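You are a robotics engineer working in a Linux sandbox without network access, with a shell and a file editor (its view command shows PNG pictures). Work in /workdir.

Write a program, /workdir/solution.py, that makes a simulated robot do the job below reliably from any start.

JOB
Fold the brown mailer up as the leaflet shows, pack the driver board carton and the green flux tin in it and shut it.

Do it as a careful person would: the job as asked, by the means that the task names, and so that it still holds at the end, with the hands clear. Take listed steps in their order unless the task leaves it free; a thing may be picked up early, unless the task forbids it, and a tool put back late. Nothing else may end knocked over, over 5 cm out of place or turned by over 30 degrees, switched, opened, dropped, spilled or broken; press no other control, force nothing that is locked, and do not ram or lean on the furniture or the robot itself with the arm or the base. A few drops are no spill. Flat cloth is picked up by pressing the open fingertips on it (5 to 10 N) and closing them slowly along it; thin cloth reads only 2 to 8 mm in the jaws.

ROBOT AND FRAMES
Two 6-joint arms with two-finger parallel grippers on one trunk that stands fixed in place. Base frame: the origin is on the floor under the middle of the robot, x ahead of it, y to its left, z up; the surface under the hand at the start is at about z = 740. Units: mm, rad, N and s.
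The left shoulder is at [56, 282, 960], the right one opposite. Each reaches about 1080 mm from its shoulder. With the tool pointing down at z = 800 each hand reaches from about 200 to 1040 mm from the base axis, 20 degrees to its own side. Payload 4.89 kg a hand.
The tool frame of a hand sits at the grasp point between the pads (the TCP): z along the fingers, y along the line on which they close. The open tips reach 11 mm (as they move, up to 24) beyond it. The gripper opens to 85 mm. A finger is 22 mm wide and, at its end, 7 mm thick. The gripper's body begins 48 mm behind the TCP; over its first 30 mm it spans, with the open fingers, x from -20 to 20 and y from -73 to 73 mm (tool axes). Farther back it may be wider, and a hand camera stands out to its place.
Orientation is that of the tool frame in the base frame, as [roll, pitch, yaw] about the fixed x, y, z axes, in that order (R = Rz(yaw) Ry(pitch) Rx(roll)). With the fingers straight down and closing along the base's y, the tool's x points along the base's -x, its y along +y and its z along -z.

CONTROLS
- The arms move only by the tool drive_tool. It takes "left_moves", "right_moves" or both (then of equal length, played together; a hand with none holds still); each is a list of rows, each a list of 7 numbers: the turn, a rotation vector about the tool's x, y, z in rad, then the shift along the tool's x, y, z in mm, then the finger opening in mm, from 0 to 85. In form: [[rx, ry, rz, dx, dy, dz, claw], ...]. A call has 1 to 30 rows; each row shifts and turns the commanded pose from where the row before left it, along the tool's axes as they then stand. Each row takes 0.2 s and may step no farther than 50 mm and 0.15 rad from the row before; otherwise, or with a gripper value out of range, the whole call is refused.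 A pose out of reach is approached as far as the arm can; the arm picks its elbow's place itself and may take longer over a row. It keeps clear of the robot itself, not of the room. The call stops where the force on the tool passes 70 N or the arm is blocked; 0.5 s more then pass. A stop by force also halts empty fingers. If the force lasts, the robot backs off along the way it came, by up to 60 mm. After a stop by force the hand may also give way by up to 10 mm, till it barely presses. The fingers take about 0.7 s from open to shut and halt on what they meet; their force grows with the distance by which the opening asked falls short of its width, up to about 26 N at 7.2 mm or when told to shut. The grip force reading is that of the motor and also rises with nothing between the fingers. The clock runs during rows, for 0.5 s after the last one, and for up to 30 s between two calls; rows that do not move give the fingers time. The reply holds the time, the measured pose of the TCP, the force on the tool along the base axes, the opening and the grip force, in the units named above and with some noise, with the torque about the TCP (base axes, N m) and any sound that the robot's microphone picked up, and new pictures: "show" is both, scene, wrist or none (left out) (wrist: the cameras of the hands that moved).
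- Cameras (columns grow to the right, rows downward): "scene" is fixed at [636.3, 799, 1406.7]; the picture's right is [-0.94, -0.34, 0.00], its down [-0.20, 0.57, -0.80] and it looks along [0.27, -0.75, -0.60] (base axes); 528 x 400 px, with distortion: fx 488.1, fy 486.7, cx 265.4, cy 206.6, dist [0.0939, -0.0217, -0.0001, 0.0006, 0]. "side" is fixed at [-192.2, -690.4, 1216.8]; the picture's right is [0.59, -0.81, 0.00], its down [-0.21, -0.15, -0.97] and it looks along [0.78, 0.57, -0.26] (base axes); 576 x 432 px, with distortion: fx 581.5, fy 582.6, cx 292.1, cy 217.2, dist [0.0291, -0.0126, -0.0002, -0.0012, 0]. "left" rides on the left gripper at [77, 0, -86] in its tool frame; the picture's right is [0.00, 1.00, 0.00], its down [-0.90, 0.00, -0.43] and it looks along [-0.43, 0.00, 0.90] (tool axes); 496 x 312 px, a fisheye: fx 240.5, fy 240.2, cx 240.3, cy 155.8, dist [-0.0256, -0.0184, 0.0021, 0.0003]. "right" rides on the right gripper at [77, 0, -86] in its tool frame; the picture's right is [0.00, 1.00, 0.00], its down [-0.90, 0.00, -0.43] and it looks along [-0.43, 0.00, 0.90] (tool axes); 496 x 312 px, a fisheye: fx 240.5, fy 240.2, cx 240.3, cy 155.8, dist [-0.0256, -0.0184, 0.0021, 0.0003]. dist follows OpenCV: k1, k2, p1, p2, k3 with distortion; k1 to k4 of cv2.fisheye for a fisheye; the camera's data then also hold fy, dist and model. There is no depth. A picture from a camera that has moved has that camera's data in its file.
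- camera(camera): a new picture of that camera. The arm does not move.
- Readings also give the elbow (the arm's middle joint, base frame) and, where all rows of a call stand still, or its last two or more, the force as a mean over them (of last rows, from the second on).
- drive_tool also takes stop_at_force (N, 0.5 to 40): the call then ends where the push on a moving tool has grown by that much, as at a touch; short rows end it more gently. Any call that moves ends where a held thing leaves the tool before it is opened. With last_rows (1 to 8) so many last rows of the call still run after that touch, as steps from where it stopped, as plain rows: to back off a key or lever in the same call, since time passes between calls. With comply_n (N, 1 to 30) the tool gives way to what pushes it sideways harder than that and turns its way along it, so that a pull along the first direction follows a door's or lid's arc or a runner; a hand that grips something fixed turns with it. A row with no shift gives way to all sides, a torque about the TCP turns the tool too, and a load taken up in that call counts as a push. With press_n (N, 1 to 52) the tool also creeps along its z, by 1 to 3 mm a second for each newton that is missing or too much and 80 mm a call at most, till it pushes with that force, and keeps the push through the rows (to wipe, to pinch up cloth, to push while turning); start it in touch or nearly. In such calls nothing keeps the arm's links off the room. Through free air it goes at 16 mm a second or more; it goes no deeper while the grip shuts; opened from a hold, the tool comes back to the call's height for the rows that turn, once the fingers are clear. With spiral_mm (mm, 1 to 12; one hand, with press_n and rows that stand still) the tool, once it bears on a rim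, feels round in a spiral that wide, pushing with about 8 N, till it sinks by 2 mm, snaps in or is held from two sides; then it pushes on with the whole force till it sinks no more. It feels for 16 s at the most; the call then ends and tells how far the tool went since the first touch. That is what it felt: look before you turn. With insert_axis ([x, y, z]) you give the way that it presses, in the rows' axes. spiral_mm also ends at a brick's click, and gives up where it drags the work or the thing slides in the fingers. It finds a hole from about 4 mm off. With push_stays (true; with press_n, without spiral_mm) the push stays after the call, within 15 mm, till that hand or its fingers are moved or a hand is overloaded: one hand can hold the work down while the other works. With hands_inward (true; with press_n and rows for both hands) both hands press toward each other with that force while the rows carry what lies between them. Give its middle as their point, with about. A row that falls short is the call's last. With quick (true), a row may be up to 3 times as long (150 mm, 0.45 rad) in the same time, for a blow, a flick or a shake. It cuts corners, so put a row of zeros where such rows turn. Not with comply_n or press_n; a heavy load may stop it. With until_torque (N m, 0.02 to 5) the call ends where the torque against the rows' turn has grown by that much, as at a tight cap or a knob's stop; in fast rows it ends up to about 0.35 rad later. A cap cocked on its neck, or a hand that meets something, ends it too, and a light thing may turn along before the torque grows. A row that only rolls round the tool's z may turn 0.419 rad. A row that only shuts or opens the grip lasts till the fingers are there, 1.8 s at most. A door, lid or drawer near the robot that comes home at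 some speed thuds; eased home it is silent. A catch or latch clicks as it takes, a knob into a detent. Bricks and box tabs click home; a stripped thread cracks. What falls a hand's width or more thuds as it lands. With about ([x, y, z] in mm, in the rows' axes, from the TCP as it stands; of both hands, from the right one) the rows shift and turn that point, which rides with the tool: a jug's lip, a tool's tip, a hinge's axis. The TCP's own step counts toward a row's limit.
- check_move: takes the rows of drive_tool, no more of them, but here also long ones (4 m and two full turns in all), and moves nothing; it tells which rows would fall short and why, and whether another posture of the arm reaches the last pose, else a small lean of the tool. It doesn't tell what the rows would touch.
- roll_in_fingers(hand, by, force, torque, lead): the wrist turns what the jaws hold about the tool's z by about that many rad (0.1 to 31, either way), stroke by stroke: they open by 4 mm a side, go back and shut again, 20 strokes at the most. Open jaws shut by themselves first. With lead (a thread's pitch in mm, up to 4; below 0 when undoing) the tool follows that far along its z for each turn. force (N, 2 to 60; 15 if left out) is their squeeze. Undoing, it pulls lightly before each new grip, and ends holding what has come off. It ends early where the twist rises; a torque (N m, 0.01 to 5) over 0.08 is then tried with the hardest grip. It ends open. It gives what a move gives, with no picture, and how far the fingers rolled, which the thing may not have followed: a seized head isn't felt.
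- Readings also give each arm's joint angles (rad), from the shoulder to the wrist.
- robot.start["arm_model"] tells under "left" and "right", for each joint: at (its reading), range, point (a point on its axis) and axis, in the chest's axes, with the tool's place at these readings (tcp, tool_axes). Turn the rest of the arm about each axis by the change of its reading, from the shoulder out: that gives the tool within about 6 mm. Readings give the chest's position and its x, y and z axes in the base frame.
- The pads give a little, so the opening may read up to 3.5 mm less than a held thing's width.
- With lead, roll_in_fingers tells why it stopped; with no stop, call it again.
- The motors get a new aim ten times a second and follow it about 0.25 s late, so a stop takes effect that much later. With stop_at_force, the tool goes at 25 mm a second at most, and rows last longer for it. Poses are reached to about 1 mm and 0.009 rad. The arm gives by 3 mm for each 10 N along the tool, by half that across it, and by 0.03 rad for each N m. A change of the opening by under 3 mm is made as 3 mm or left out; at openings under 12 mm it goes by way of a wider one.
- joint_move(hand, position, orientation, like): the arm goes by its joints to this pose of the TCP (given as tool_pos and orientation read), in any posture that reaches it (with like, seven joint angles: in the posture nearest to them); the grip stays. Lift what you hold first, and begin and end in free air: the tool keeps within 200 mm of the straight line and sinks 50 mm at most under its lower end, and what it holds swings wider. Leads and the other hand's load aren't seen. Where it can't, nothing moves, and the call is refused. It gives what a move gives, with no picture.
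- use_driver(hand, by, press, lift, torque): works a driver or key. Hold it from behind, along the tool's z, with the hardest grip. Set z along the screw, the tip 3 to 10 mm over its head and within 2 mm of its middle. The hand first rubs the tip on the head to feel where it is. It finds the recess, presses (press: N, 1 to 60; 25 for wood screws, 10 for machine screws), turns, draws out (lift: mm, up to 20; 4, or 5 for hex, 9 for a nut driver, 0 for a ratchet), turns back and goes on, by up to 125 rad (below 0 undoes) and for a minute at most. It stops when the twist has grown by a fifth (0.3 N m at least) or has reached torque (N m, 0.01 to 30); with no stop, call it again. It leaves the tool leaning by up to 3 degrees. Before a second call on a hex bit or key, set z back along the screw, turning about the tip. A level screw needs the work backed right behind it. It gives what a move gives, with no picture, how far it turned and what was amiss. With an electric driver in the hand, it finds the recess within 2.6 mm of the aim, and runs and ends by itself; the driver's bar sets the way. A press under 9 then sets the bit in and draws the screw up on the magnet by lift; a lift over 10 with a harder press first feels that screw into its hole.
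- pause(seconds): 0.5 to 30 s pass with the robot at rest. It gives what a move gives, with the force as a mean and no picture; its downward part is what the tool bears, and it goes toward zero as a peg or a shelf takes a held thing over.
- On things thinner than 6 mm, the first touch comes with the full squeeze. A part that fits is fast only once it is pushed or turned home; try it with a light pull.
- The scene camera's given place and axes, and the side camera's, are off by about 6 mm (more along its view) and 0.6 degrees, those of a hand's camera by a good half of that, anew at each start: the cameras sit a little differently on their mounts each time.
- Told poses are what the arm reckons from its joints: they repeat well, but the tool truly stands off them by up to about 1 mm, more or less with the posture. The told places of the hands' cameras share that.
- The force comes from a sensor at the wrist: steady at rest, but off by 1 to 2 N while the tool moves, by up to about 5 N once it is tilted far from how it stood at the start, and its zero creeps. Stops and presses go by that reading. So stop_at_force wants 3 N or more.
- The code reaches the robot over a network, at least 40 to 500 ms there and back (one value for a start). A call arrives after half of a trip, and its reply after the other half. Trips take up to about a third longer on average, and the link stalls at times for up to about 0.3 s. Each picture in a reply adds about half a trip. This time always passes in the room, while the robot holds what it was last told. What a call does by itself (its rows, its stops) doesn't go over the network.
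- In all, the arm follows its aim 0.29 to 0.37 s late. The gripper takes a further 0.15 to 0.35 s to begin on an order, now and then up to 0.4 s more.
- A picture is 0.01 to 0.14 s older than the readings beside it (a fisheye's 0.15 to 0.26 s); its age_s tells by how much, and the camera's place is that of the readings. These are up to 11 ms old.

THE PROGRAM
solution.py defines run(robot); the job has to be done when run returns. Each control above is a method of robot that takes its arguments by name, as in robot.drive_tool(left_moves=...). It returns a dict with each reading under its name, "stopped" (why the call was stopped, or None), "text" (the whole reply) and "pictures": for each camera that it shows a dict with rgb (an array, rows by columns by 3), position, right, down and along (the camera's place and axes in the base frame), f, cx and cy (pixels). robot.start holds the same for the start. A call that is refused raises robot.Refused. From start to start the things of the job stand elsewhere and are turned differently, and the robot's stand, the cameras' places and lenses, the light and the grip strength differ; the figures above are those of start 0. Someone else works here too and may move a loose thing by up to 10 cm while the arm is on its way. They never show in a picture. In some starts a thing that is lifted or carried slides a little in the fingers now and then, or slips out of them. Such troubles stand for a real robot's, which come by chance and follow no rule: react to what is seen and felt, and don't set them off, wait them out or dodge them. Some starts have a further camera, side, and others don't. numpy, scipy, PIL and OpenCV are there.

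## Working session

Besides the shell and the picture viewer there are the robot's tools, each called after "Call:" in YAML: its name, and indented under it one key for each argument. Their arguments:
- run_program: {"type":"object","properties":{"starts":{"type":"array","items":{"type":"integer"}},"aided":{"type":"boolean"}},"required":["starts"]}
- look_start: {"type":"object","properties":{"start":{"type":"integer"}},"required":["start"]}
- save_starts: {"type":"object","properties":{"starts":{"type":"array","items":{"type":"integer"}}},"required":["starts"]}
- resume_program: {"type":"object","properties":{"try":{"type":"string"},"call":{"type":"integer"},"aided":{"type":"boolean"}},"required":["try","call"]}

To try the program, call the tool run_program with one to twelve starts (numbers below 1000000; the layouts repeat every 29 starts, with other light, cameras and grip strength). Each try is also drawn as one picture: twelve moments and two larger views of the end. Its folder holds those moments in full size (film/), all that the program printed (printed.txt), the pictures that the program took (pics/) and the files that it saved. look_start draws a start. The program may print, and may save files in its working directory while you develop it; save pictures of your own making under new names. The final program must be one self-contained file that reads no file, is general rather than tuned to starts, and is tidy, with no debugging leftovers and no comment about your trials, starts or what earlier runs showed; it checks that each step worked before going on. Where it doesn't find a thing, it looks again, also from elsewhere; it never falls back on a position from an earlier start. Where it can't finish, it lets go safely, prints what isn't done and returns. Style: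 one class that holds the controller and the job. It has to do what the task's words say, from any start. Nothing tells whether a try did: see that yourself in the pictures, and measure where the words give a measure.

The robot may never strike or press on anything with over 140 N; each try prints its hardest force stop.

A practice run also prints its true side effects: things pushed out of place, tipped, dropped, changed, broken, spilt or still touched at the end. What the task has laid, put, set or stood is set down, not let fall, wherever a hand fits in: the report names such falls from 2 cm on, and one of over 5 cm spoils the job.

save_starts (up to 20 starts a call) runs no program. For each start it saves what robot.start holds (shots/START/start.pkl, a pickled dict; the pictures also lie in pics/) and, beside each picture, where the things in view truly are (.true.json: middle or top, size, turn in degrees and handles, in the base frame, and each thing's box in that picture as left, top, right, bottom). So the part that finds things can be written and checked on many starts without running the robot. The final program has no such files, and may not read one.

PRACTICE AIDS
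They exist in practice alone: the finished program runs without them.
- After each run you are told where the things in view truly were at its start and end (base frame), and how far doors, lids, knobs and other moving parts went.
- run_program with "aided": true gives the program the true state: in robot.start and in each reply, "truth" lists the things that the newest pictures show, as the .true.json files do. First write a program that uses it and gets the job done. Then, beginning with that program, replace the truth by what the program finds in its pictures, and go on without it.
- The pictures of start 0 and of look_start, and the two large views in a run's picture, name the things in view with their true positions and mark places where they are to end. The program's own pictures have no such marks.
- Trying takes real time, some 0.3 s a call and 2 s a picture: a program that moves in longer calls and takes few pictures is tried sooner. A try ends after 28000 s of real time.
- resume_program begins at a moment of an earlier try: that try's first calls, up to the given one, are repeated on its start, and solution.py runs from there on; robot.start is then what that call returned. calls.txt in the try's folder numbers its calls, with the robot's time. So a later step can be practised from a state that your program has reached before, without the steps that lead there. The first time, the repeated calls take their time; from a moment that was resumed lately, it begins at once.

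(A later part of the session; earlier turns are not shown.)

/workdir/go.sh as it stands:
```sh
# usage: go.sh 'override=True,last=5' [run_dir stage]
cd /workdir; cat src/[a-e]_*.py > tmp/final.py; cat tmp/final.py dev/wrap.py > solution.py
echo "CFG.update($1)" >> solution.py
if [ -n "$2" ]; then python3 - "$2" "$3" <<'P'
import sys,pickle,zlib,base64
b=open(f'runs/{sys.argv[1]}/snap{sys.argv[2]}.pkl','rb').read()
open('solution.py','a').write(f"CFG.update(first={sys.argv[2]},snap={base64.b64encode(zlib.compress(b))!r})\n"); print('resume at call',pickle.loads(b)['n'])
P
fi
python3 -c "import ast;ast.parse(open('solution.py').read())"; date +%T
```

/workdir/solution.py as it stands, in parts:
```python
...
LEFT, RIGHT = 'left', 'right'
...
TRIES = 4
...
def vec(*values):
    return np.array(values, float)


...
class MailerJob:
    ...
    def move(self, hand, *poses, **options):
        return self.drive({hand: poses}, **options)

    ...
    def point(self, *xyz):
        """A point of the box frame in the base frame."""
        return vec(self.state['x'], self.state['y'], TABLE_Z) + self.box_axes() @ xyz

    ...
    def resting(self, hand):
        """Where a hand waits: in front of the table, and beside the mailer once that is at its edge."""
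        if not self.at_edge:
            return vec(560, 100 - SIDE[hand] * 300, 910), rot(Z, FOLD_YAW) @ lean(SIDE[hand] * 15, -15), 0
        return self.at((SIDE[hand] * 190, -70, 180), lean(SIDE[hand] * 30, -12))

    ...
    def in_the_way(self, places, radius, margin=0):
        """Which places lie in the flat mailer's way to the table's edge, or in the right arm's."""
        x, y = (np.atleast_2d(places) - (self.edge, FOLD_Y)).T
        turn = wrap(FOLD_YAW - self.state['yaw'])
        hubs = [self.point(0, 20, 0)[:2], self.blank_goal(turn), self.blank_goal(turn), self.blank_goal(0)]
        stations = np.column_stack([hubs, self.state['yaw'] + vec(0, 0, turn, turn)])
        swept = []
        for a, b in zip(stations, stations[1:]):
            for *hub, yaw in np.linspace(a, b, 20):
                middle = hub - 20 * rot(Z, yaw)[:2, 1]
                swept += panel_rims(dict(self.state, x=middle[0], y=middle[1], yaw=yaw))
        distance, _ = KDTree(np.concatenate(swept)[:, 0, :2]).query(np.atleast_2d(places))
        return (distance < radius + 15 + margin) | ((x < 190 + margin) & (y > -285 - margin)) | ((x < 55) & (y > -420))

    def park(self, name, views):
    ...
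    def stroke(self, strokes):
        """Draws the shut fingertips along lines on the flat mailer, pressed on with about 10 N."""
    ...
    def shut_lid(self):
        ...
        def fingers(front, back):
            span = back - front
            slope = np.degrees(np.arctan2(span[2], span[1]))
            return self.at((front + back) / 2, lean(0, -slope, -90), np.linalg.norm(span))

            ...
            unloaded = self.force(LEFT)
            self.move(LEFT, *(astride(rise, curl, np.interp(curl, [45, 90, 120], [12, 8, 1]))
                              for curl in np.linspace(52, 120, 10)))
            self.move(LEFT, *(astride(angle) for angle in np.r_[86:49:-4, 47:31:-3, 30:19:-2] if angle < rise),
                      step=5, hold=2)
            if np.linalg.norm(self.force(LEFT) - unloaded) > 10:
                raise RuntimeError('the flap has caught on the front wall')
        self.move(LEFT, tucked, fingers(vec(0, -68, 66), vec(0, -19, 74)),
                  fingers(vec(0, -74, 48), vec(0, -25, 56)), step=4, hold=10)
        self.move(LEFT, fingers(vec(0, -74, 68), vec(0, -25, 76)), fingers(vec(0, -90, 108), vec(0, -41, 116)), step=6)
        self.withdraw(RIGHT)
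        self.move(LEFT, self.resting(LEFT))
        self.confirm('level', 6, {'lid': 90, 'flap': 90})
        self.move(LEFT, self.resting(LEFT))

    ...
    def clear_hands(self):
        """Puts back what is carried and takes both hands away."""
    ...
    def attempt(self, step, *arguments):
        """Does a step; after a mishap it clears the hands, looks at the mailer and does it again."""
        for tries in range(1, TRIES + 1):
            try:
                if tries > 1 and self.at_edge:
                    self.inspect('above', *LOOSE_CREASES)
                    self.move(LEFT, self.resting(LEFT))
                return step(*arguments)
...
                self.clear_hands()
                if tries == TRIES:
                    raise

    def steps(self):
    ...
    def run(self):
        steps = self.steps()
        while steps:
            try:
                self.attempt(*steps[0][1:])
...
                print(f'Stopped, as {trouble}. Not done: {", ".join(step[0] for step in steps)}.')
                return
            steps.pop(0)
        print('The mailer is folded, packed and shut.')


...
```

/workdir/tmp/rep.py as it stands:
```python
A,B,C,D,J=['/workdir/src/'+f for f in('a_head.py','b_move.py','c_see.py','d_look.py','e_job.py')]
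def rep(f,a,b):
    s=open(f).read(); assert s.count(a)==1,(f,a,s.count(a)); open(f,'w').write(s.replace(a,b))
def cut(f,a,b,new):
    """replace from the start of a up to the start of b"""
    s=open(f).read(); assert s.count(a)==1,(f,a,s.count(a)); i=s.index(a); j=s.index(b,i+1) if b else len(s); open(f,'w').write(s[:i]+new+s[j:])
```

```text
truly, at the start (base frame, mm): brown mailer middle [770.0, 260.0, 741.0], turned -118.0 degrees; driver board carton middle [930.0, -110.0, 748.0], turned -118.0 degrees; brown mailer inside top [773.0, 258.0, 743.0], turned -118.0 degrees; green flux tin middle [720.0, -13.0, 748.0], turned -56.0 degrees; brown mailer front wall middle [695.0, 300.0, 741.0], turned to 0.0 degrees (shut 90.0, open 0.0); brown mailer right front ear middle [641.0, 198.0, 741.0], turned to -0.0 degrees (shut 90.0, open 0.0); brown mailer left front ear middle [750.0, 401.0, 741.0], turned to -0.0 degrees (shut 90.0, open 0.0); brown mailer right outer wall middle [712.0, 152.0, 741.0], turned to -0.0 degrees (shut 90.0, open 0.0); brown mailer left outer wall middle [827.0, 368.0, 741.0], turned to -0.0 degrees (shut 90.0, open 0.0); brown mailer right wall top middle [697.0, 123.0, 741.0], turned to 0.0 degrees (shut 90.0, open 0.0); brown mailer left wall top middle [843.0, 396.0, 741.0], turned to 0.0 degrees (shut 90.0, open 0.0); brown mailer right inner wall middle [682.0, 95.0, 741.0], turned to 0.0 degrees (shut 90.0, open 0.0); brown mailer left inner wall middle [858.0, 424.0, 741.0], turned to 0.0 degrees (shut 90.0, open 0.0)
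truly, at the end (base frame, mm): brown mailer middle [687.0, 188.0, 741.0], turned -90.0 degrees; driver board carton middle [685.0, 226.0, 751.0], turned -180.0 degrees; brown mailer inside top [691.0, 188.0, 743.0], turned -90.0 degrees; green flux tin middle [688.0, 153.0, 751.0], turned -79.0 degrees; brown mailer right wall top middle [687.0, 98.0, 800.0], turned to 87.3 degrees (shut 90.0, open 0.0); brown mailer left wall top middle [688.0, 278.0, 799.0], turned to 91.6 degrees (shut 90.0, open 0.0); brown mailer right front ear middle [655.0, 98.0, 770.0], turned to 89.5 degrees (shut 90.0, open 0.0); brown mailer left front ear middle [656.0, 278.0, 770.0], turned to 89.5 degrees (shut 90.0, open 0.0); brown mailer right outer wall middle [687.0, 95.0, 771.0], turned to 89.5 degrees (shut 90.0, open 0.0); brown mailer left outer wall middle [688.0, 282.0, 771.0], turned to 89.5 degrees (shut 90.0, open 0.0); brown mailer right inner wall middle [687.0, 102.0, 771.0], turned to 92.0 degrees (shut 90.0, open 0.0); brown mailer right lid wing middle [687.0, 110.0, 776.0], turned to 99.1 degrees (shut 90.0, open 0.0); brown mailer left lid wing middle [688.0, 268.0, 776.0], turned to 97.1 degrees (shut 90.0, open 0.0); brown mailer left inner wall middle [688.0, 275.0, 771.0], turned to 87.7 degrees (shut 90.0, open 0.0); brown mailer right back ear middle [718.0, 98.0, 769.0], turned to 89.5 degrees (shut 90.0, open 0.0); brown mailer left back ear middle [719.0, 278.0, 769.0], turned to 89.5 degrees (shut 90.0, open 0.0)
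truly, parts that move: brown mailer front wall turns from 90 (shut) to 0 (open) degrees: 0 at the start, -2.6 to 154.7 on the way, 89.1 at the end; brown mailer right front ear turns from 90 (shut) to 0 (open) degrees: -0 at the start, -57.8 to 156.3 on the way, 89.5 at the end; brown mailer left front ear turns from 90 (shut) to 0 (open) degrees: -0 at the start, -57.8 to 156.2 on the way, 89.5 at the end; brown mailer right outer wall turns from 90 (shut) to 0 (open) degrees: -0 at the start, -0.1 to 90.4 on the way, 89.5 at the end; brown mailer left outer wall turns from 90 (shut) to 0 (open) degrees: -0 at the start, -0 to 90.2 on the way, 89.5 at the end; brown mailer right wall top turns from 90 (shut) to 0 (open) degrees: 0 at the start, -1.3 to 98.7 on the way, 87.3 at the end; brown mailer left wall top turns from 90 (shut) to 0 (open) degrees: 0 at the start, 0 to 99.1 on the way, 91.6 at the end; brown mailer right inner wall turns from 90 (shut) to 0 (open) degrees: 0 at the start, 0 to 109.5 on the way, 92 at the end
The mailer is folded, packed and shut.

start 1025: the program ran to its end; ended at 680 s after 268 calls; force stops 0; side effects: none; picture: runs/051_start1025/film.png
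truly, at the start (base frame, mm): brown mailer middle [851.0, 157.0, 741.0], turned 74.0 degrees; driver board carton middle [685.0, -52.0, 748.0], turned 135.0 degrees; brown mailer inside top [848.0, 158.0, 743.0], turned 74.0 degrees; green flux tin middle [949.0, -81.0, 748.0], turned -13.0 degrees; duster middle [699.0, -326.0, 757.0], its own corners [[765.0, -236.0, 741.0], [799.0, -331.0, 746.0], [630.0, -338.0, 749.0], [645.0, -249.0, 741.0]], 25% lying open; brown mailer tuck flap middle [611.0, 224.0, 741.0], turned to -0.0 degrees (shut 90.0, open 0.0); brown mailer right lid wing middle [715.0, 302.0, 741.0], turned to 0.0 degrees (shut 90.0, open 0.0); brown mailer lid middle [688.0, 202.0, 741.0], turned to -0.0 degrees (shut 90.0, open 0.0); brown mailer left inner wall middle [801.0, -23.0, 741.0], turned to 0.0 degrees (shut 90.0, open 0.0); brown mailer left lid wing middle [660.0, 103.0, 741.0], turned to 0.0 degrees (shut 90.0, open 0.0); brown mailer back wall middle [769.0, 180.0, 741.0], turned to -0.0 degrees (shut 90.0, open 0.0); brown mailer left back ear middle [740.0, 69.0, 741.0], turned to 0.0 degrees (shut 90.0, open 0.0); brown mailer right back ear middle [801.0, 290.0, 741.0], turned to 0.0 degrees (shut 90.0, open 0.0); brown mailer left wall top middle [810.0, 8.0, 741.0], turned to 0.0 degrees (shut 90.0, open 0.0); green wax stick middle [890.0, -290.0, 775.0], turned -90.0 degrees; brown mailer left outer wall middle [819.0, 39.0, 741.0], turned to -0.0 degrees (shut 90.0, open 0.0)
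truly, at the end (base frame, mm): brown mailer middle [688.0, 186.0, 741.0], turned -90.0 degrees; driver board carton middle [684.0, 221.0, 751.0], turned -180.0 degrees; brown mailer inside top [692.0, 186.0, 743.0], turned -90.0 degrees; green flux tin middle [687.0, 150.0, 751.0], turned -28.0 degrees; brown mailer left wall top middle [688.0, 277.0, 799.0], turned to 92.1 degrees (shut 90.0, open 0.0); brown mailer right wall top middle [687.0, 96.0, 799.0], turned to 91.1 degrees (shut 90.0, open 0.0); brown mailer left front ear middle [656.0, 277.0, 770.0], turned to 89.5 degrees (shut 90.0, open 0.0); brown mailer right front ear middle [655.0, 97.0, 770.0], turned to 89.5 degrees (shut 90.0, open 0.0); brown mailer left outer wall middle [688.0, 280.0, 771.0], turned to 89.5 degrees (shut 90.0, open 0.0); brown mailer left lid wing middle [688.0, 267.0, 777.0], turned to 94.4 degrees (shut 90.0, open 0.0); brown mailer left inner wall middle [688.0, 273.0, 771.0], turned to 87.2 degrees (shut 90.0, open 0.0); brown mailer right outer wall middle [687.0, 93.0, 771.0], turned to 89.5 degrees (shut 90.0, open 0.0); brown mailer right lid wing middle [687.0, 107.0, 777.0], turned to 96.4 degrees (shut 90.0, open 0.0); brown mailer right inner wall middle [687.0, 100.0, 771.0], turned to 88.2 degrees (shut 90.0, open 0.0); brown mailer left back ear middle [719.0, 276.0, 769.0], turned to 89.5 degrees (shut 90.0, open 0.0); brown mailer right back ear middle [718.0, 96.0, 769.0], turned to 89.5 degrees (shut 90.0, open 0.0)
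truly, parts that move: brown mailer tuck flap turns from 90 (shut) to 0 (open) degrees: -0 at the start, -0.3 to 116.2 on the way, 89.3 at the end; brown mailer right lid wing turns from 90 (shut) to 0 (open) degrees: 0 at the start, 0 to 168 on the way, 96.4 at the end; brown mailer lid turns from 90 (shut) to 0 (open) degrees: -0 at the start, -6 to 90.3 on the way, 90.3 at the end; brown mailer left inner wall turns from 90 (shut) to 0 (open) degrees: 0 at the start, 0 to 109 on the way, 87.2 at the end; brown mailer left lid wing turns from 90 (shut) to 0 (open) degrees: 0 at the start, 0 to 164.4 on the way, 94.4 at the end; brown mailer back wall turns from 90 (shut) to 0 (open) degrees: -0 at the start, -0.7 to 154.3 on the way, 91.3 at the end; brown mailer left back ear turns from 90 (shut) to 0 (open) degrees: 0 at the start, -49.1 to 151.5 on the way, 89.5 at the end; brown mailer right back ear turns from 90 (shut) to 0 (open) degrees: 0 at the start, -49.1 to 149.4 on the way, 89.5 at the end
The mailer is folded, packed and shut.

start 1026: the program ran to its end; ended at 611 s after 219 calls; force stops 0; side effects: none; picture: runs/051_start1026/film.png
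truly, at the start (base frame, mm): brown mailer middle [724.0, 97.0, 741.0], turned -82.0 degrees; driver board carton middle [709.0, -199.0, 748.0], turned 130.0 degrees; brown mailer inside top [728.0, 97.0, 743.0], turned -82.0 degrees; green flux tin middle [955.0, -103.0, 748.0], turned 124.0 degrees; duster middle [750.0, -376.0, 757.0], its own corners [[815.0, -286.0, 741.0], [850.0, -381.0, 746.0], [680.0, -388.0, 749.0], [695.0, -299.0, 741.0]], 25% lying open; brown mailer left inner wall middle [696.0, 281.0, 741.0], turned to 0.0 degrees (shut 90.0, open 0.0); brown mailer left wall top middle [701.0, 250.0, 741.0], turned to 0.0 degrees (shut 90.0, open 0.0); brown mailer left outer wall middle [706.0, 218.0, 741.0], turned to -0.0 degrees (shut 90.0, open 0.0); brown mailer left back ear middle [790.0, 223.0, 741.0], turned to 0.0 degrees (shut 90.0, open 0.0); brown mailer left front ear middle [624.0, 198.0, 741.0], turned to -0.0 degrees (shut 90.0, open 0.0); brown mailer right inner wall middle [751.0, -88.0, 741.0], turned to 0.0 degrees (shut 90.0, open 0.0); brown mailer left lid wing middle [877.0, 224.0, 741.0], turned to 0.0 degrees (shut 90.0, open 0.0); brown mailer right front ear middle [658.0, -29.0, 741.0], turned to -0.0 degrees (shut 90.0, open 0.0); brown mailer right wall top middle [747.0, -56.0, 741.0], turned to 0.0 degrees (shut 90.0, open 0.0); brown mailer back wall middle [809.0, 109.0, 741.0], turned to -0.0 degrees (shut 90.0, open 0.0); brown mailer front wall middle [640.0, 84.0, 741.0], turned to -0.0 degrees (shut 90.0, open 0.0)
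truly, at the end (base frame, mm): brown mailer middle [735.0, 186.0, 741.0], turned -90.0 degrees; driver board carton middle [733.0, 224.0, 751.0], turned -179.0 degrees; brown mailer inside top [739.0, 186.0, 743.0], turned -90.0 degrees; green flux tin middle [734.0, 152.0, 751.0], turned 109.0 degrees; brown mailer left wall top middle [735.0, 276.0, 799.0], turned to 91.6 degrees (shut 90.0, open 0.0); brown mailer right wall top middle [736.0, 96.0, 799.0], turned to 91.5 degrees (shut 90.0, open 0.0); brown mailer left front ear middle [703.0, 276.0, 770.0], turned to 89.5 degrees (shut 90.0, open 0.0); brown mailer right front ear middle [704.0, 96.0, 770.0], turned to 89.5 degrees (shut 90.0, open 0.0); brown mailer right outer wall middle [736.0, 93.0, 771.0], turned to 89.5 degrees (shut 90.0, open 0.0); brown mailer left outer wall middle [735.0, 280.0, 771.0], turned to 89.5 degrees (shut 90.0, open 0.0); brown mailer left lid wing middle [735.0, 266.0, 777.0], turned to 95.6 degrees (shut 90.0, open 0.0); brown mailer right lid wing middle [735.0, 107.0, 777.0], turned to 98.1 degrees (shut 90.0, open 0.0); brown mailer right inner wall middle [736.0, 100.0, 771.0], turned to 87.8 degrees (shut 90.0, open 0.0); brown mailer left inner wall middle [735.0, 272.0, 771.0], turned to 87.7 degrees (shut 90.0, open 0.0); brown mailer right back ear middle [767.0, 96.0, 769.0], turned to 89.5 degrees (shut 90.0, open 0.0); brown mailer left back ear middle [766.0, 276.0, 769.0], turned to 89.5 degrees (shut 90.0, open 0.0)
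truly, parts that move: brown mailer left inner wall turns from 90 (shut) to 0 (open) degrees: 0 at the start, 0 to 108.6 on the way, 87.7 at the end; brown mailer left wall top turns from 90 (shut) to 0 (open) degrees: 0 at the start, 0 to 99.1 on the way, 91.6 at the end; brown mailer left outer wall turns from 90 (shut) to 0 (open) degrees: -0 at the start, -0 to 90.2 on the way, 89.5 at the end; brown mailer left back ear turns from 90 (shut) to 0 (open) degrees: 0 at the start, -44.7 to 154 on the way, 89.5 at the end; brown mailer left front ear turns from 90 (shut) to 0 (open) degrees: -0 at the start, -41.1 to 155.2 on the way, 89.5 at the end; brown mailer right inner wall turns from 90 (shut) to 0 (open) degrees: 0 at the start, 0 to 107.6 on the way, 87.8 at the end; brown mailer left lid wing turns from 90 (shut) to 0 (open) degrees: 0 at the start, 0 to 166.1 on the way, 95.6 at the end; brown mailer right front ear turns from 90 (shut) to 0 (open) degrees: -0 at the start, -41.1 to 154.3 on the way, 89.5 at the end
The mailer is folded, packed and shut.

start 1027: the program ran to its end; ended at 691 s after 257 calls; force stops 0; side effects: none; picture: runs/051_start1027/film.png
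truly, at the start (base frame, mm): brown mailer middle [777.0, 140.0, 741.0], turned -97.0 degrees; driver board carton middle [794.0, -138.0, 748.0], turned -176.0 degrees; brown mailer inside top [781.0, 140.0, 743.0], turned -97.0 degrees; green flux tin middle [654.0, -84.0, 748.0], turned 106.0 degrees; brown mailer left front ear middle [706.0, 264.0, 741.0], turned to -0.0 degrees (shut 90.0, open 0.0); brown mailer left outer wall middle [791.0, 262.0, 741.0], turned to -0.0 degrees (shut 90.0, open 0.0); brown mailer left wall top middle [794.0, 294.0, 741.0], turned to 0.0 degrees (shut 90.0, open 0.0); brown mailer left inner wall middle [798.0, 326.0, 741.0], turned to 0.0 degrees (shut 90.0, open 0.0); brown mailer front wall middle [692.0, 150.0, 741.0], turned to 0.0 degrees (shut 90.0, open 0.0); brown mailer left back ear middle [873.0, 245.0, 741.0], turned to 0.0 degrees (shut 90.0, open 0.0); duster middle [749.0, -326.0, 757.0], its own corners [[815.0, -236.0, 741.0], [849.0, -331.0, 746.0], [680.0, -338.0, 749.0], [695.0, -249.0, 741.0]], 25% lying open; brown mailer right front ear middle [680.0, 36.0, 741.0], turned to -0.0 degrees (shut 90.0, open 0.0); brown mailer back wall middle [862.0, 131.0, 741.0], turned to -0.0 degrees (shut 90.0, open 0.0); brown mailer right outer wall middle [763.0, 19.0, 741.0], turned to -0.0 degrees (shut 90.0, open 0.0); brown mailer right inner wall middle [755.0, -45.0, 741.0], turned to 0.0 degrees (shut 90.0, open 0.0); brown mailer left lid wing middle [958.0, 223.0, 741.0], turned to 0.0 degrees (shut 90.0, open 0.0)
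truly, at the end (base frame, mm): brown mailer middle [735.0, 184.0, 741.0], turned -90.0 degrees; driver board carton middle [733.0, 223.0, 751.0], turned -180.0 degrees; brown mailer inside top [739.0, 184.0, 743.0], turned -90.0 degrees; green flux tin middle [735.0, 151.0, 751.0], turned 21.0 degrees; brown mailer right wall top middle [735.0, 94.0, 799.0], turned to 91.6 degrees (shut 90.0, open 0.0); brown mailer left wall top middle [735.0, 274.0, 800.0], turned to 88.9 degrees (shut 90.0, open 0.0); brown mailer right front ear middle [703.0, 94.0, 770.0], turned to 89.5 degrees (shut 90.0, open 0.0); brown mailer left front ear middle [703.0, 274.0, 770.0], turned to 89.5 degrees (shut 90.0, open 0.0); brown mailer right outer wall middle [735.0, 91.0, 771.0], turned to 89.5 degrees (shut 90.0, open 0.0); brown mailer left outer wall middle [735.0, 278.0, 771.0], turned to 89.5 degrees (shut 90.0, open 0.0); brown mailer right lid wing middle [735.0, 105.0, 777.0], turned to 98.7 degrees (shut 90.0, open 0.0); brown mailer right inner wall middle [735.0, 98.0, 771.0], turned to 87.7 degrees (shut 90.0, open 0.0); brown mailer left lid wing middle [735.0, 264.0, 776.0], turned to 95.2 degrees (shut 90.0, open 0.0); brown mailer left inner wall middle [735.0, 271.0, 771.0], turned to 90.4 degrees (shut 90.0, open 0.0); brown mailer right back ear middle [766.0, 94.0, 769.0], turned to 89.5 degrees (shut 90.0, open 0.0); brown mailer left back ear middle [766.0, 274.0, 769.0], turned to 89.5 degrees (shut 90.0, open 0.0)
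truly, parts that move: brown mailer left front ear turns from 90 (shut) to 0 (open) degrees: -0 at the start, -45.4 to 156.2 on the way, 89.5 at the end; brown mailer left outer wall turns from 90 (shut) to 0 (open) degrees: -0 at the start, -0 to 90.2 on the way, 89.5 at the end; brown mailer left wall top turns from 90 (shut) to 0 (open) degrees: 0 at the start, 0 to 99.2 on the way, 88.9 at the end; brown mailer left inner wall turns from 90 (shut) to 0 (open) degrees: 0 at the start, 0 to 108.4 on the way, 90.4 at the end; brown mailer front wall turns from 90 (shut) to 0 (open) degrees: 0 at the start, -2.3 to 151.2 on the way, 89.1 at the end; brown mailer left back ear turns from 90 (shut) to 0 (open) degrees: 0 at the start, -47.1 to 153.6 on the way, 89.5 at the end; brown mailer right front ear turns from 90 (shut) to 0 (open) degrees: -0 at the start, -45.4 to 153.5 on the way, 89.5 at the end; brown mailer back wall turns from 90 (shut) to 0 (open) degrees: -0 at the start, -0.9 to 153.7 on the way, 91.3 at the end
The mailer is folded, packed and shut.

start 1030: the program ran to its end; ended at 718 s after 284 calls; force stops 0; side effects: none; picture: runs/051_start1030/film.png
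truly, at the start (base frame, mm): brown mailer middle [746.0, 235.0, 741.0], turned -114.0 degrees; driver board carton middle [638.0, -20.0, 748.0], turned 72.0 degrees; brown mailer inside top [749.0, 233.0, 743.0], turned -114.0 degrees; green flux tin middle [747.0, -55.0, 748.0], turned 61.0 degrees; brown mailer front wall middle [668.0, 269.0, 741.0], turned to 0.0 degrees (shut 90.0, open 0.0); brown mailer right front ear middle [622.0, 164.0, 741.0], turned to -0.0 degrees (shut 90.0, open 0.0); brown mailer left front ear middle [716.0, 374.0, 741.0], turned to -0.0 degrees (shut 90.0, open 0.0); brown mailer right inner wall middle [670.0, 64.0, 741.0], turned to 0.0 degrees (shut 90.0, open 0.0); brown mailer right outer wall middle [696.0, 123.0, 741.0], turned to -0.0 degrees (shut 90.0, open 0.0); brown mailer right wall top middle [683.0, 93.0, 741.0], turned to 0.0 degrees (shut 90.0, open 0.0); duster middle [699.0, -276.0, 757.0], its own corners [[765.0, -186.0, 741.0], [799.0, -281.0, 746.0], [630.0, -288.0, 749.0], [645.0, -199.0, 741.0]], 25% lying open; brown mailer left outer wall middle [796.0, 347.0, 741.0], turned to -0.0 degrees (shut 90.0, open 0.0); brown mailer left wall top middle [809.0, 376.0, 741.0], turned to 0.0 degrees (shut 90.0, open 0.0); brown mailer right back ear middle [776.0, 96.0, 741.0], turned to 0.0 degrees (shut 90.0, open 0.0); brown mailer back wall middle [824.0, 200.0, 741.0], turned to -0.0 degrees (shut 90.0, open 0.0); brown mailer left inner wall middle [822.0, 405.0, 741.0], turned to 0.0 degrees (shut 90.0, open 0.0)
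truly, at the end (base frame, mm): brown mailer middle [687.0, 188.0, 741.0], turned -90.0 degrees; driver board carton middle [684.0, 226.0, 751.0], turned 0.0 degrees; brown mailer inside top [691.0, 187.0, 743.0], turned -90.0 degrees; green flux tin middle [685.0, 154.0, 751.0], turned 42.0 degrees; brown mailer right wall top middle [686.0, 97.0, 800.0], turned to 89.8 degrees (shut 90.0, open 0.0); brown mailer left wall top middle [687.0, 278.0, 799.0], turned to 92.1 degrees (shut 90.0, open 0.0); brown mailer right front ear middle [654.0, 98.0, 770.0], turned to 89.5 degrees (shut 90.0, open 0.0); brown mailer left front ear middle [655.0, 278.0, 770.0], turned to 89.5 degrees (shut 90.0, open 0.0); brown mailer right outer wall middle [686.0, 94.0, 771.0], turned to 89.5 degrees (shut 90.0, open 0.0); brown mailer left outer wall middle [687.0, 281.0, 771.0], turned to 89.5 degrees (shut 90.0, open 0.0); brown mailer right lid wing middle [686.0, 109.0, 778.0], turned to 98.2 degrees (shut 90.0, open 0.0); brown mailer left lid wing middle [687.0, 268.0, 778.0], turned to 95.1 degrees (shut 90.0, open 0.0); brown mailer right inner wall middle [686.0, 101.0, 771.0], turned to 89.5 degrees (shut 90.0, open 0.0); brown mailer left inner wall middle [687.0, 274.0, 771.0], turned to 87.2 degrees (shut 90.0, open 0.0); brown mailer right back ear middle [717.0, 97.0, 769.0], turned to 89.5 degrees (shut 90.0, open 0.0); brown mailer left back ear middle [718.0, 277.0, 769.0], turned to 89.5 degrees (shut 90.0, open 0.0)
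truly, parts that move: brown mailer front wall turns from 90 (shut) to 0 (open) degrees: 0 at the start, -2.5 to 151.2 on the way, 89.1 at the end; brown mailer right front ear turns from 90 (shut) to 0 (open) degrees: -0 at the start, -45.6 to 157.8 on the way, 89.5 at the end; brown mailer left front ear turns from 90 (shut) to 0 (open) degrees: -0 at the start, -45.6 to 158.7 on the way, 89.5 at the end; brown mailer right inner wall turns from 90 (shut) to 0 (open) degrees: 0 at the start, 0 to 106.5 on the way, 89.5 at the end; brown mailer right outer wall turns from 90 (shut) to 0 (open) degrees: -0 at the start, -0.1 to 90.4 on the way, 89.5 at the end; brown mailer right wall top turns from 90 (shut) to 0 (open) degrees: 0 at the start, -1.2 to 98.7 on the way, 89.8 at the end; brown mailer left outer wall turns from 90 (shut) to 0 (open) degrees: -0 at the start, -0 to 90.3 on the way, 89.5 at the end; brown mailer left wall top turns from 90 (shut) to 0 (open) degrees: 0 at the start, 0 to 99 on the way, 92.1 at the end
The mailer is folded, packed and shut.

start 1031: the program ran to its end; ended at 649 s after 277 calls; force stops 0; side effects: none; picture: runs/051_start1031/film.png
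truly, at the start (base frame, mm): brown mailer middle [738.0, 250.0, 741.0], turned -104.0 degrees; driver board carton middle [661.0, -45.0, 748.0], turned -84.0 degrees; brown mailer inside top [741.0, 249.0, 743.0], turned -104.0 degrees; green flux tin middle [810.0, 16.0, 748.0], turned -68.0 degrees; duster middle [699.0, -226.0, 757.0], its own corners [[765.0, -136.0, 741.0], [799.0, -231.0, 746.0], [630.0, -238.0, 749.0], [645.0, -149.0, 741.0]], 25% lying open; brown mailer left front ear middle [683.0, 382.0, 741.0], turned to -0.0 degrees (shut 90.0, open 0.0); brown mailer front wall middle [655.0, 270.0, 741.0], turned to 0.0 degrees (shut 90.0, open 0.0); brown mailer right inner wall middle [694.0, 69.0, 741.0], turned to 0.0 degrees (shut 90.0, open 0.0); brown mailer left outer wall middle [766.0, 369.0, 741.0], turned to -0.0 degrees (shut 90.0, open 0.0); brown mailer left wall top middle [774.0, 401.0, 741.0], turned to 0.0 degrees (shut 90.0, open 0.0); green wax stick middle [890.0, -190.0, 775.0], turned -90.0 degrees; brown mailer left inner wall middle [782.0, 432.0, 741.0], turned to 0.0 degrees (shut 90.0, open 0.0); brown mailer right wall top middle [701.0, 100.0, 741.0], turned to 0.0 degrees (shut 90.0, open 0.0); blue polishing block middle [890.0, -260.0, 766.0], turned -90.0 degrees; brown mailer right outer wall middle [709.0, 131.0, 741.0], turned to -0.0 degrees (shut 90.0, open 0.0); dusting brush middle [950.0, -150.0, 776.0], turned -90.0 degrees
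truly, at the end (base frame, mm): brown mailer middle [686.0, 184.0, 741.0], turned -90.0 degrees; driver board carton middle [683.0, 221.0, 751.0], turned 179.0 degrees; brown mailer inside top [690.0, 184.0, 743.0], turned -90.0 degrees; green flux tin middle [686.0, 149.0, 751.0], turned -109.0 degrees; brown mailer left wall top middle [685.0, 275.0, 799.0], turned to 91.7 degrees (shut 90.0, open 0.0); brown mailer right wall top middle [686.0, 94.0, 799.0], turned to 91.3 degrees (shut 90.0, open 0.0); brown mailer left front ear middle [653.0, 274.0, 770.0], turned to 89.5 degrees (shut 90.0, open 0.0); brown mailer right front ear middle [654.0, 94.0, 770.0], turned to 89.5 degrees (shut 90.0, open 0.0); brown mailer left outer wall middle [685.0, 278.0, 771.0], turned to 89.5 degrees (shut 90.0, open 0.0); brown mailer right outer wall middle [686.0, 91.0, 771.0], turned to 89.5 degrees (shut 90.0, open 0.0); brown mailer left lid wing middle [685.0, 264.0, 776.0], turned to 97.1 degrees (shut 90.0, open 0.0); brown mailer left inner wall middle [685.0, 271.0, 771.0], turned to 87.6 degrees (shut 90.0, open 0.0); brown mailer right inner wall middle [686.0, 98.0, 771.0], turned to 88.0 degrees (shut 90.0, open 0.0); brown mailer right lid wing middle [686.0, 106.0, 776.0], turned to 98.7 degrees (shut 90.0, open 0.0); brown mailer left back ear middle [716.0, 275.0, 769.0], turned to 89.5 degrees (shut 90.0, open 0.0); brown mailer right back ear middle [717.0, 94.0, 769.0], turned to 89.5 degrees (shut 90.0, open 0.0)
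truly, parts that move: brown mailer left front ear turns from 90 (shut) to 0 (open) degrees: -0 at the start, -50.9 to 157.8 on the way, 89.5 at the end; brown mailer front wall turns from 90 (shut) to 0 (open) degrees: 0 at the start, -2.5 to 152.7 on the way, 89.1 at the end; brown mailer right inner wall turns from 90 (shut) to 0 (open) degrees: 0 at the start, 0 to 108.4 on the way, 88 at the end; brown mailer left outer wall turns from 90 (shut) to 0 (open) degrees: -0 at the start, -0 to 90.3 on the way, 89.5 at the end; brown mailer left wall top turns from 90 (shut) to 0 (open) degrees: 0 at the start, 0 to 99.1 on the way, 91.7 at the end; brown mailer left inner wall turns from 90 (shut) to 0 (open) degrees: 0 at the start, 0 to 108.2 on the way, 87.6 at the end; brown mailer right wall top turns from 90 (shut) to 0 (open) degrees: 0 at the start, -1.2 to 97.9 on the way, 91.3 at the end; brown mailer right outer wall turns from 90 (shut) to 0 (open) degrees: -0 at the start, -0.1 to 90.4 on the way, 89.5 at the end
The mailer is folded, packed and shut.

start 1033: the program ran to its end; ended at 609 s after 227 calls; force stops 0; side effects: none; picture: runs/051_start1033/film.png
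truly, at the start (base frame, mm): brown mailer middle [797.0, 234.0, 741.0], turned -165.0 degrees; driver board carton middle [799.0, -185.0, 748.0], turned -116.0 degrees; brown mailer inside top [798.0, 230.0, 743.0], turned -165.0 degrees; green flux tin middle [899.0, -158.0, 748.0], turned 159.0 degrees; brown mailer right front ear middle [665.0, 287.0, 741.0], turned to -0.0 degrees (shut 90.0, open 0.0); brown mailer right wall top middle [647.0, 195.0, 741.0], turned to -0.0 degrees (shut 90.0, open 0.0); brown mailer right inner wall middle [616.0, 187.0, 741.0], turned to -0.0 degrees (shut 90.0, open 0.0); brown mailer right outer wall middle [678.0, 203.0, 741.0], turned to -0.0 degrees (shut 90.0, open 0.0); brown mailer front wall middle [775.0, 317.0, 741.0], turned to 0.0 degrees (shut 90.0, open 0.0); duster middle [749.0, -326.0, 757.0], its own corners [[815.0, -236.0, 741.0], [849.0, -331.0, 746.0], [680.0, -338.0, 749.0], [695.0, -249.0, 741.0]], 25% lying open; brown mailer right back ear middle [707.0, 124.0, 741.0], turned to 0.0 degrees (shut 90.0, open 0.0); brown mailer back wall middle [819.0, 151.0, 741.0], turned to -0.0 degrees (shut 90.0, open 0.0); brown mailer left front ear middle [887.0, 345.0, 741.0], turned to -0.0 degrees (shut 90.0, open 0.0); brown mailer right lid wing middle [740.0, 43.0, 741.0], turned to 0.0 degrees (shut 90.0, open 0.0); brown mailer left outer wall middle [916.0, 265.0, 741.0], turned to -0.0 degrees (shut 90.0, open 0.0); green wax stick middle [940.0, -290.0, 775.0], turned -90.0 degrees
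truly, at the end (base frame, mm): brown mailer middle [734.0, 187.0, 741.0], turned -90.0 degrees; driver board carton middle [732.0, 224.0, 751.0], turned -179.0 degrees; brown mailer inside top [738.0, 187.0, 743.0], turned -90.0 degrees; green flux tin middle [737.0, 152.0, 751.0], turned 145.0 degrees; brown mailer left wall top middle [734.0, 277.0, 799.0], turned to 92.0 degrees (shut 90.0, open 0.0); brown mailer right wall top middle [734.0, 97.0, 799.0], turned to 90.9 degrees (shut 90.0, open 0.0); brown mailer left front ear middle [702.0, 277.0, 770.0], turned to 89.5 degrees (shut 90.0, open 0.0); brown mailer right front ear middle [702.0, 97.0, 770.0], turned to 89.5 degrees (shut 90.0, open 0.0); brown mailer left outer wall middle [734.0, 281.0, 771.0], turned to 89.5 degrees (shut 90.0, open 0.0); brown mailer left lid wing middle [734.0, 267.0, 776.0], turned to 96.5 degrees (shut 90.0, open 0.0); brown mailer left inner wall middle [734.0, 274.0, 771.0], turned to 87.3 degrees (shut 90.0, open 0.0); brown mailer right outer wall middle [735.0, 94.0, 771.0], turned to 89.5 degrees (shut 90.0, open 0.0); brown mailer right inner wall middle [734.0, 101.0, 771.0], turned to 88.4 degrees (shut 90.0, open 0.0); brown mailer right lid wing middle [735.0, 108.0, 776.0], turned to 98.2 degrees (shut 90.0, open 0.0); brown mailer left back ear middle [765.0, 277.0, 769.0], turned to 89.5 degrees (shut 90.0, open 0.0); brown mailer right back ear middle [765.0, 97.0, 769.0], turned to 89.5 degrees (shut 90.0, open 0.0)
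truly, parts that move: brown mailer right front ear turns from 90 (shut) to 0 (open) degrees: -0 at the start, -34.1 to 152.8 on the way, 89.5 at the end; brown mailer right wall top turns from 90 (shut) to 0 (open) degrees: -0 at the start, -1.3 to 98 on the way, 90.9 at the end; brown mailer right inner wall turns from 90 (shut) to 0 (open) degrees: -0 at the start, -0 to 108.2 on the way, 88.4 at the end; brown mailer right outer wall turns from 90 (shut) to 0 (open) degrees: -0 at the start, -0.1 to 90.4 on the way, 89.5 at the end; brown mailer front wall turns from 90 (shut) to 0 (open) degrees: 0 at the start, -2.5 to 148.4 on the way, 89.1 at the end; brown mailer right back ear turns from 90 (shut) to 0 (open) degrees: 0 at the start, -47.1 to 150 on the way, 89.5 at the end; brown mailer back wall turns from 90 (shut) to 0 (open) degrees: -0 at the start, -0.7 to 153.7 on the way, 91.3 at the end; brown mailer left front ear turns from 90 (shut) to 0 (open) degrees: -0 at the start, -34.1 to 155 on the way, 89.5 at the end
The mailer is folded, packed and shut.
```

```bash
cd /workdir; ls runs/051_start1030/pics | tail -3; ls runs/051_start1030/film | tail -3; cat > tmp/ends.py <<'P'
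import cv2,glob,sys,numpy as np
ims=[]
for d in sorted(glob.glob(f'/workdir/runs/{sys.argv[1]}_*')):
    p=sorted(glob.glob(d+'/pics/*left.png'))[-1]; a=cv2.imread(p)[::-1,::-1][70:260,130:380].copy()
    a=cv2.resize(a,None,fx=1.3,fy=1.3,interpolation=cv2.INTER_CUBIC); cv2.putText(a,d.split('start')[-1],(4,16),0,0.55,(0,255,255),1); ims.append(a)
ims+=[ims[0]*0]*(-len(ims)%4)
cv2.imwrite('/workdir/tmp/m.png',np.vstack([np.hstack(ims[i:i+4]) for i in range(0,len(ims),4)]))
P
python3 tmp/ends.py 051; for d in runs/051_*; do echo -n "${d#runs/051_start}: L$(ls $d/pics/*left.png | wc -l) R$(ls $d/pics/*right.png | wc -l); "; done; head -5 runs/051_start1030/calls.txt
```

```text
315_left.png
330_left.json
330_left.png
09_464s.png
10_587s.png
11_718s.png
1016: L23 R13; 1017: L25 R13; 1019: L27 R17; 1020: L30 R20; 1022: L29 R20; 1023: L26 R17; 1025: L30 R17; 1026: L23 R13; 1027: L27 R21; 1030: L30 R25; 1031: L29 R25; 1033: L24 R13; 1 2.4 s drive_tool
2 2.7 s camera
3 3.1 s camera
4 5.4 s drive_tool
5 5.6 s camera
```

View /workdir/tmp/m.png

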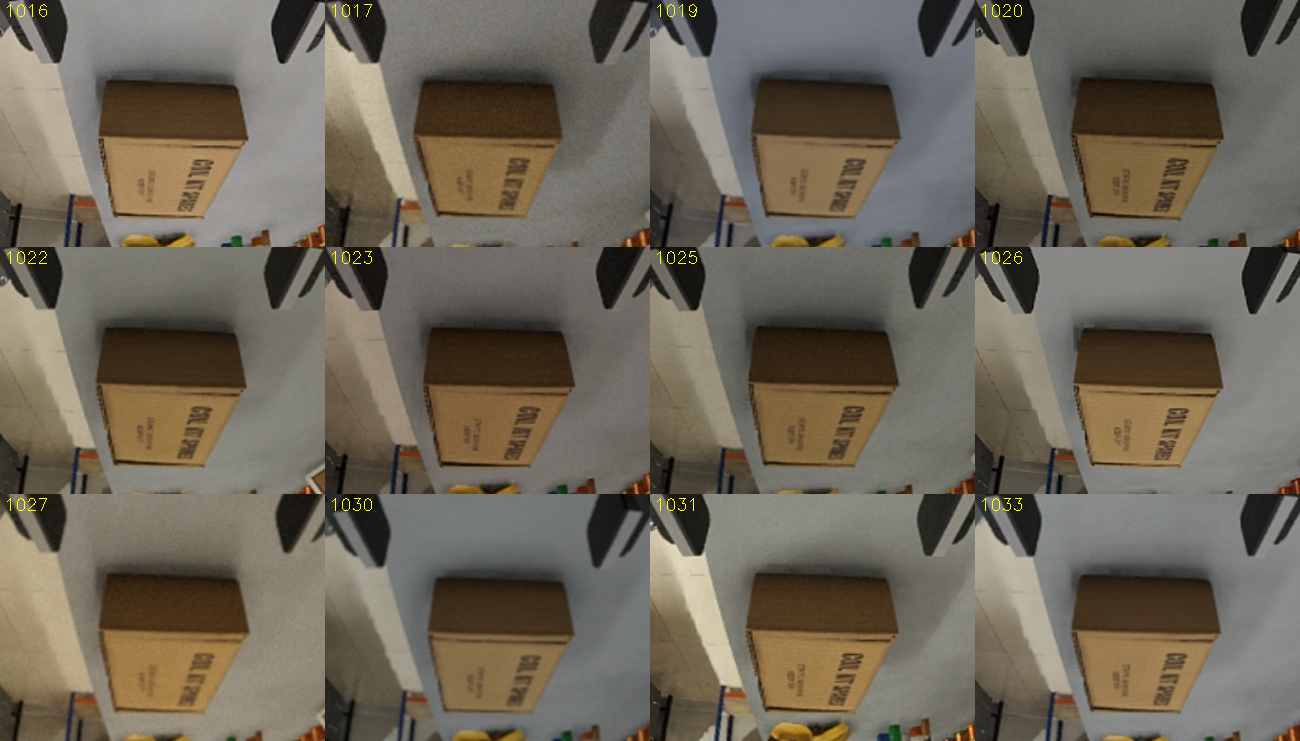

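```bash
cd /workdir/tmp; cat > e63.py <<'P'
from rep import *
rep(J,"""            except (RuntimeError, self.robot.Refused):
                self.clear_hands()
                if tries == TRIES:
                    raise
""","""            except (RuntimeError, self.robot.Refused) as trouble:
                self.clear_hands()
                if tries == TRIES:
                    raise
                print(f'Trying again, as {trouble}.')
""")
rep(J,"fingers(vec(0, -74, 48), vec(0, -25, 56)), step=4, hold=10)","fingers(vec(0, -74, 45), vec(0, -25, 53)), step=4, hold=10)")
rep(J,"""        return (distance < radius + 15 + margin) | ((x < 190 + margin) & (y > -285 - margin)) | ((x < 55) & (y > -420))
""","""        by_the_arm = [(x < depth + margin) & (y > -width - margin) for depth, width in ((55, 420), (190, 285), (250, 180))]
        return (distance < radius + 15 + margin) | np.any(by_the_arm, axis=0)
""")
rep(J,"""        by_the_arm = [(x < depth + margin) & (y > -width - margin) for depth, width in ((55, 420), (190, 285), (250, 180))]
""","""        by_the_arm = [(x < depth + margin) & (y > -width - margin)
                      for depth, width in ((55, 420), (190, 285), (250, 180))]
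""")
P
python3 e63.py; cd ..; ./go.sh 'tol=3,exp=1,last=4' 050_start3 2; cat >> solution.py <<'P'
def exp(s):
    def shove(d):
        hub = s.point(0, 0, 0)[:2]; s.stroke({LEFT: [hub - d * 0.2, hub + d * 1.2]}); s.move(LEFT, s.resting(LEFT))
    shove(vec(60, -45)); s.i = 1
    s.attempt(s.raise_back_wall); s.attempt(s.crease_back_wall)
    hub = s.point(0, -35, 0)[:2]; s.stroke({LEFT: [hub, hub + vec(80, 40)]}); s.move(LEFT, s.resting(LEFT))
    s.attempt(s.fold_front_wall); s.attempt(s.pull_to_edge)
P
```

```text
resume at call 32
20:05:53
```

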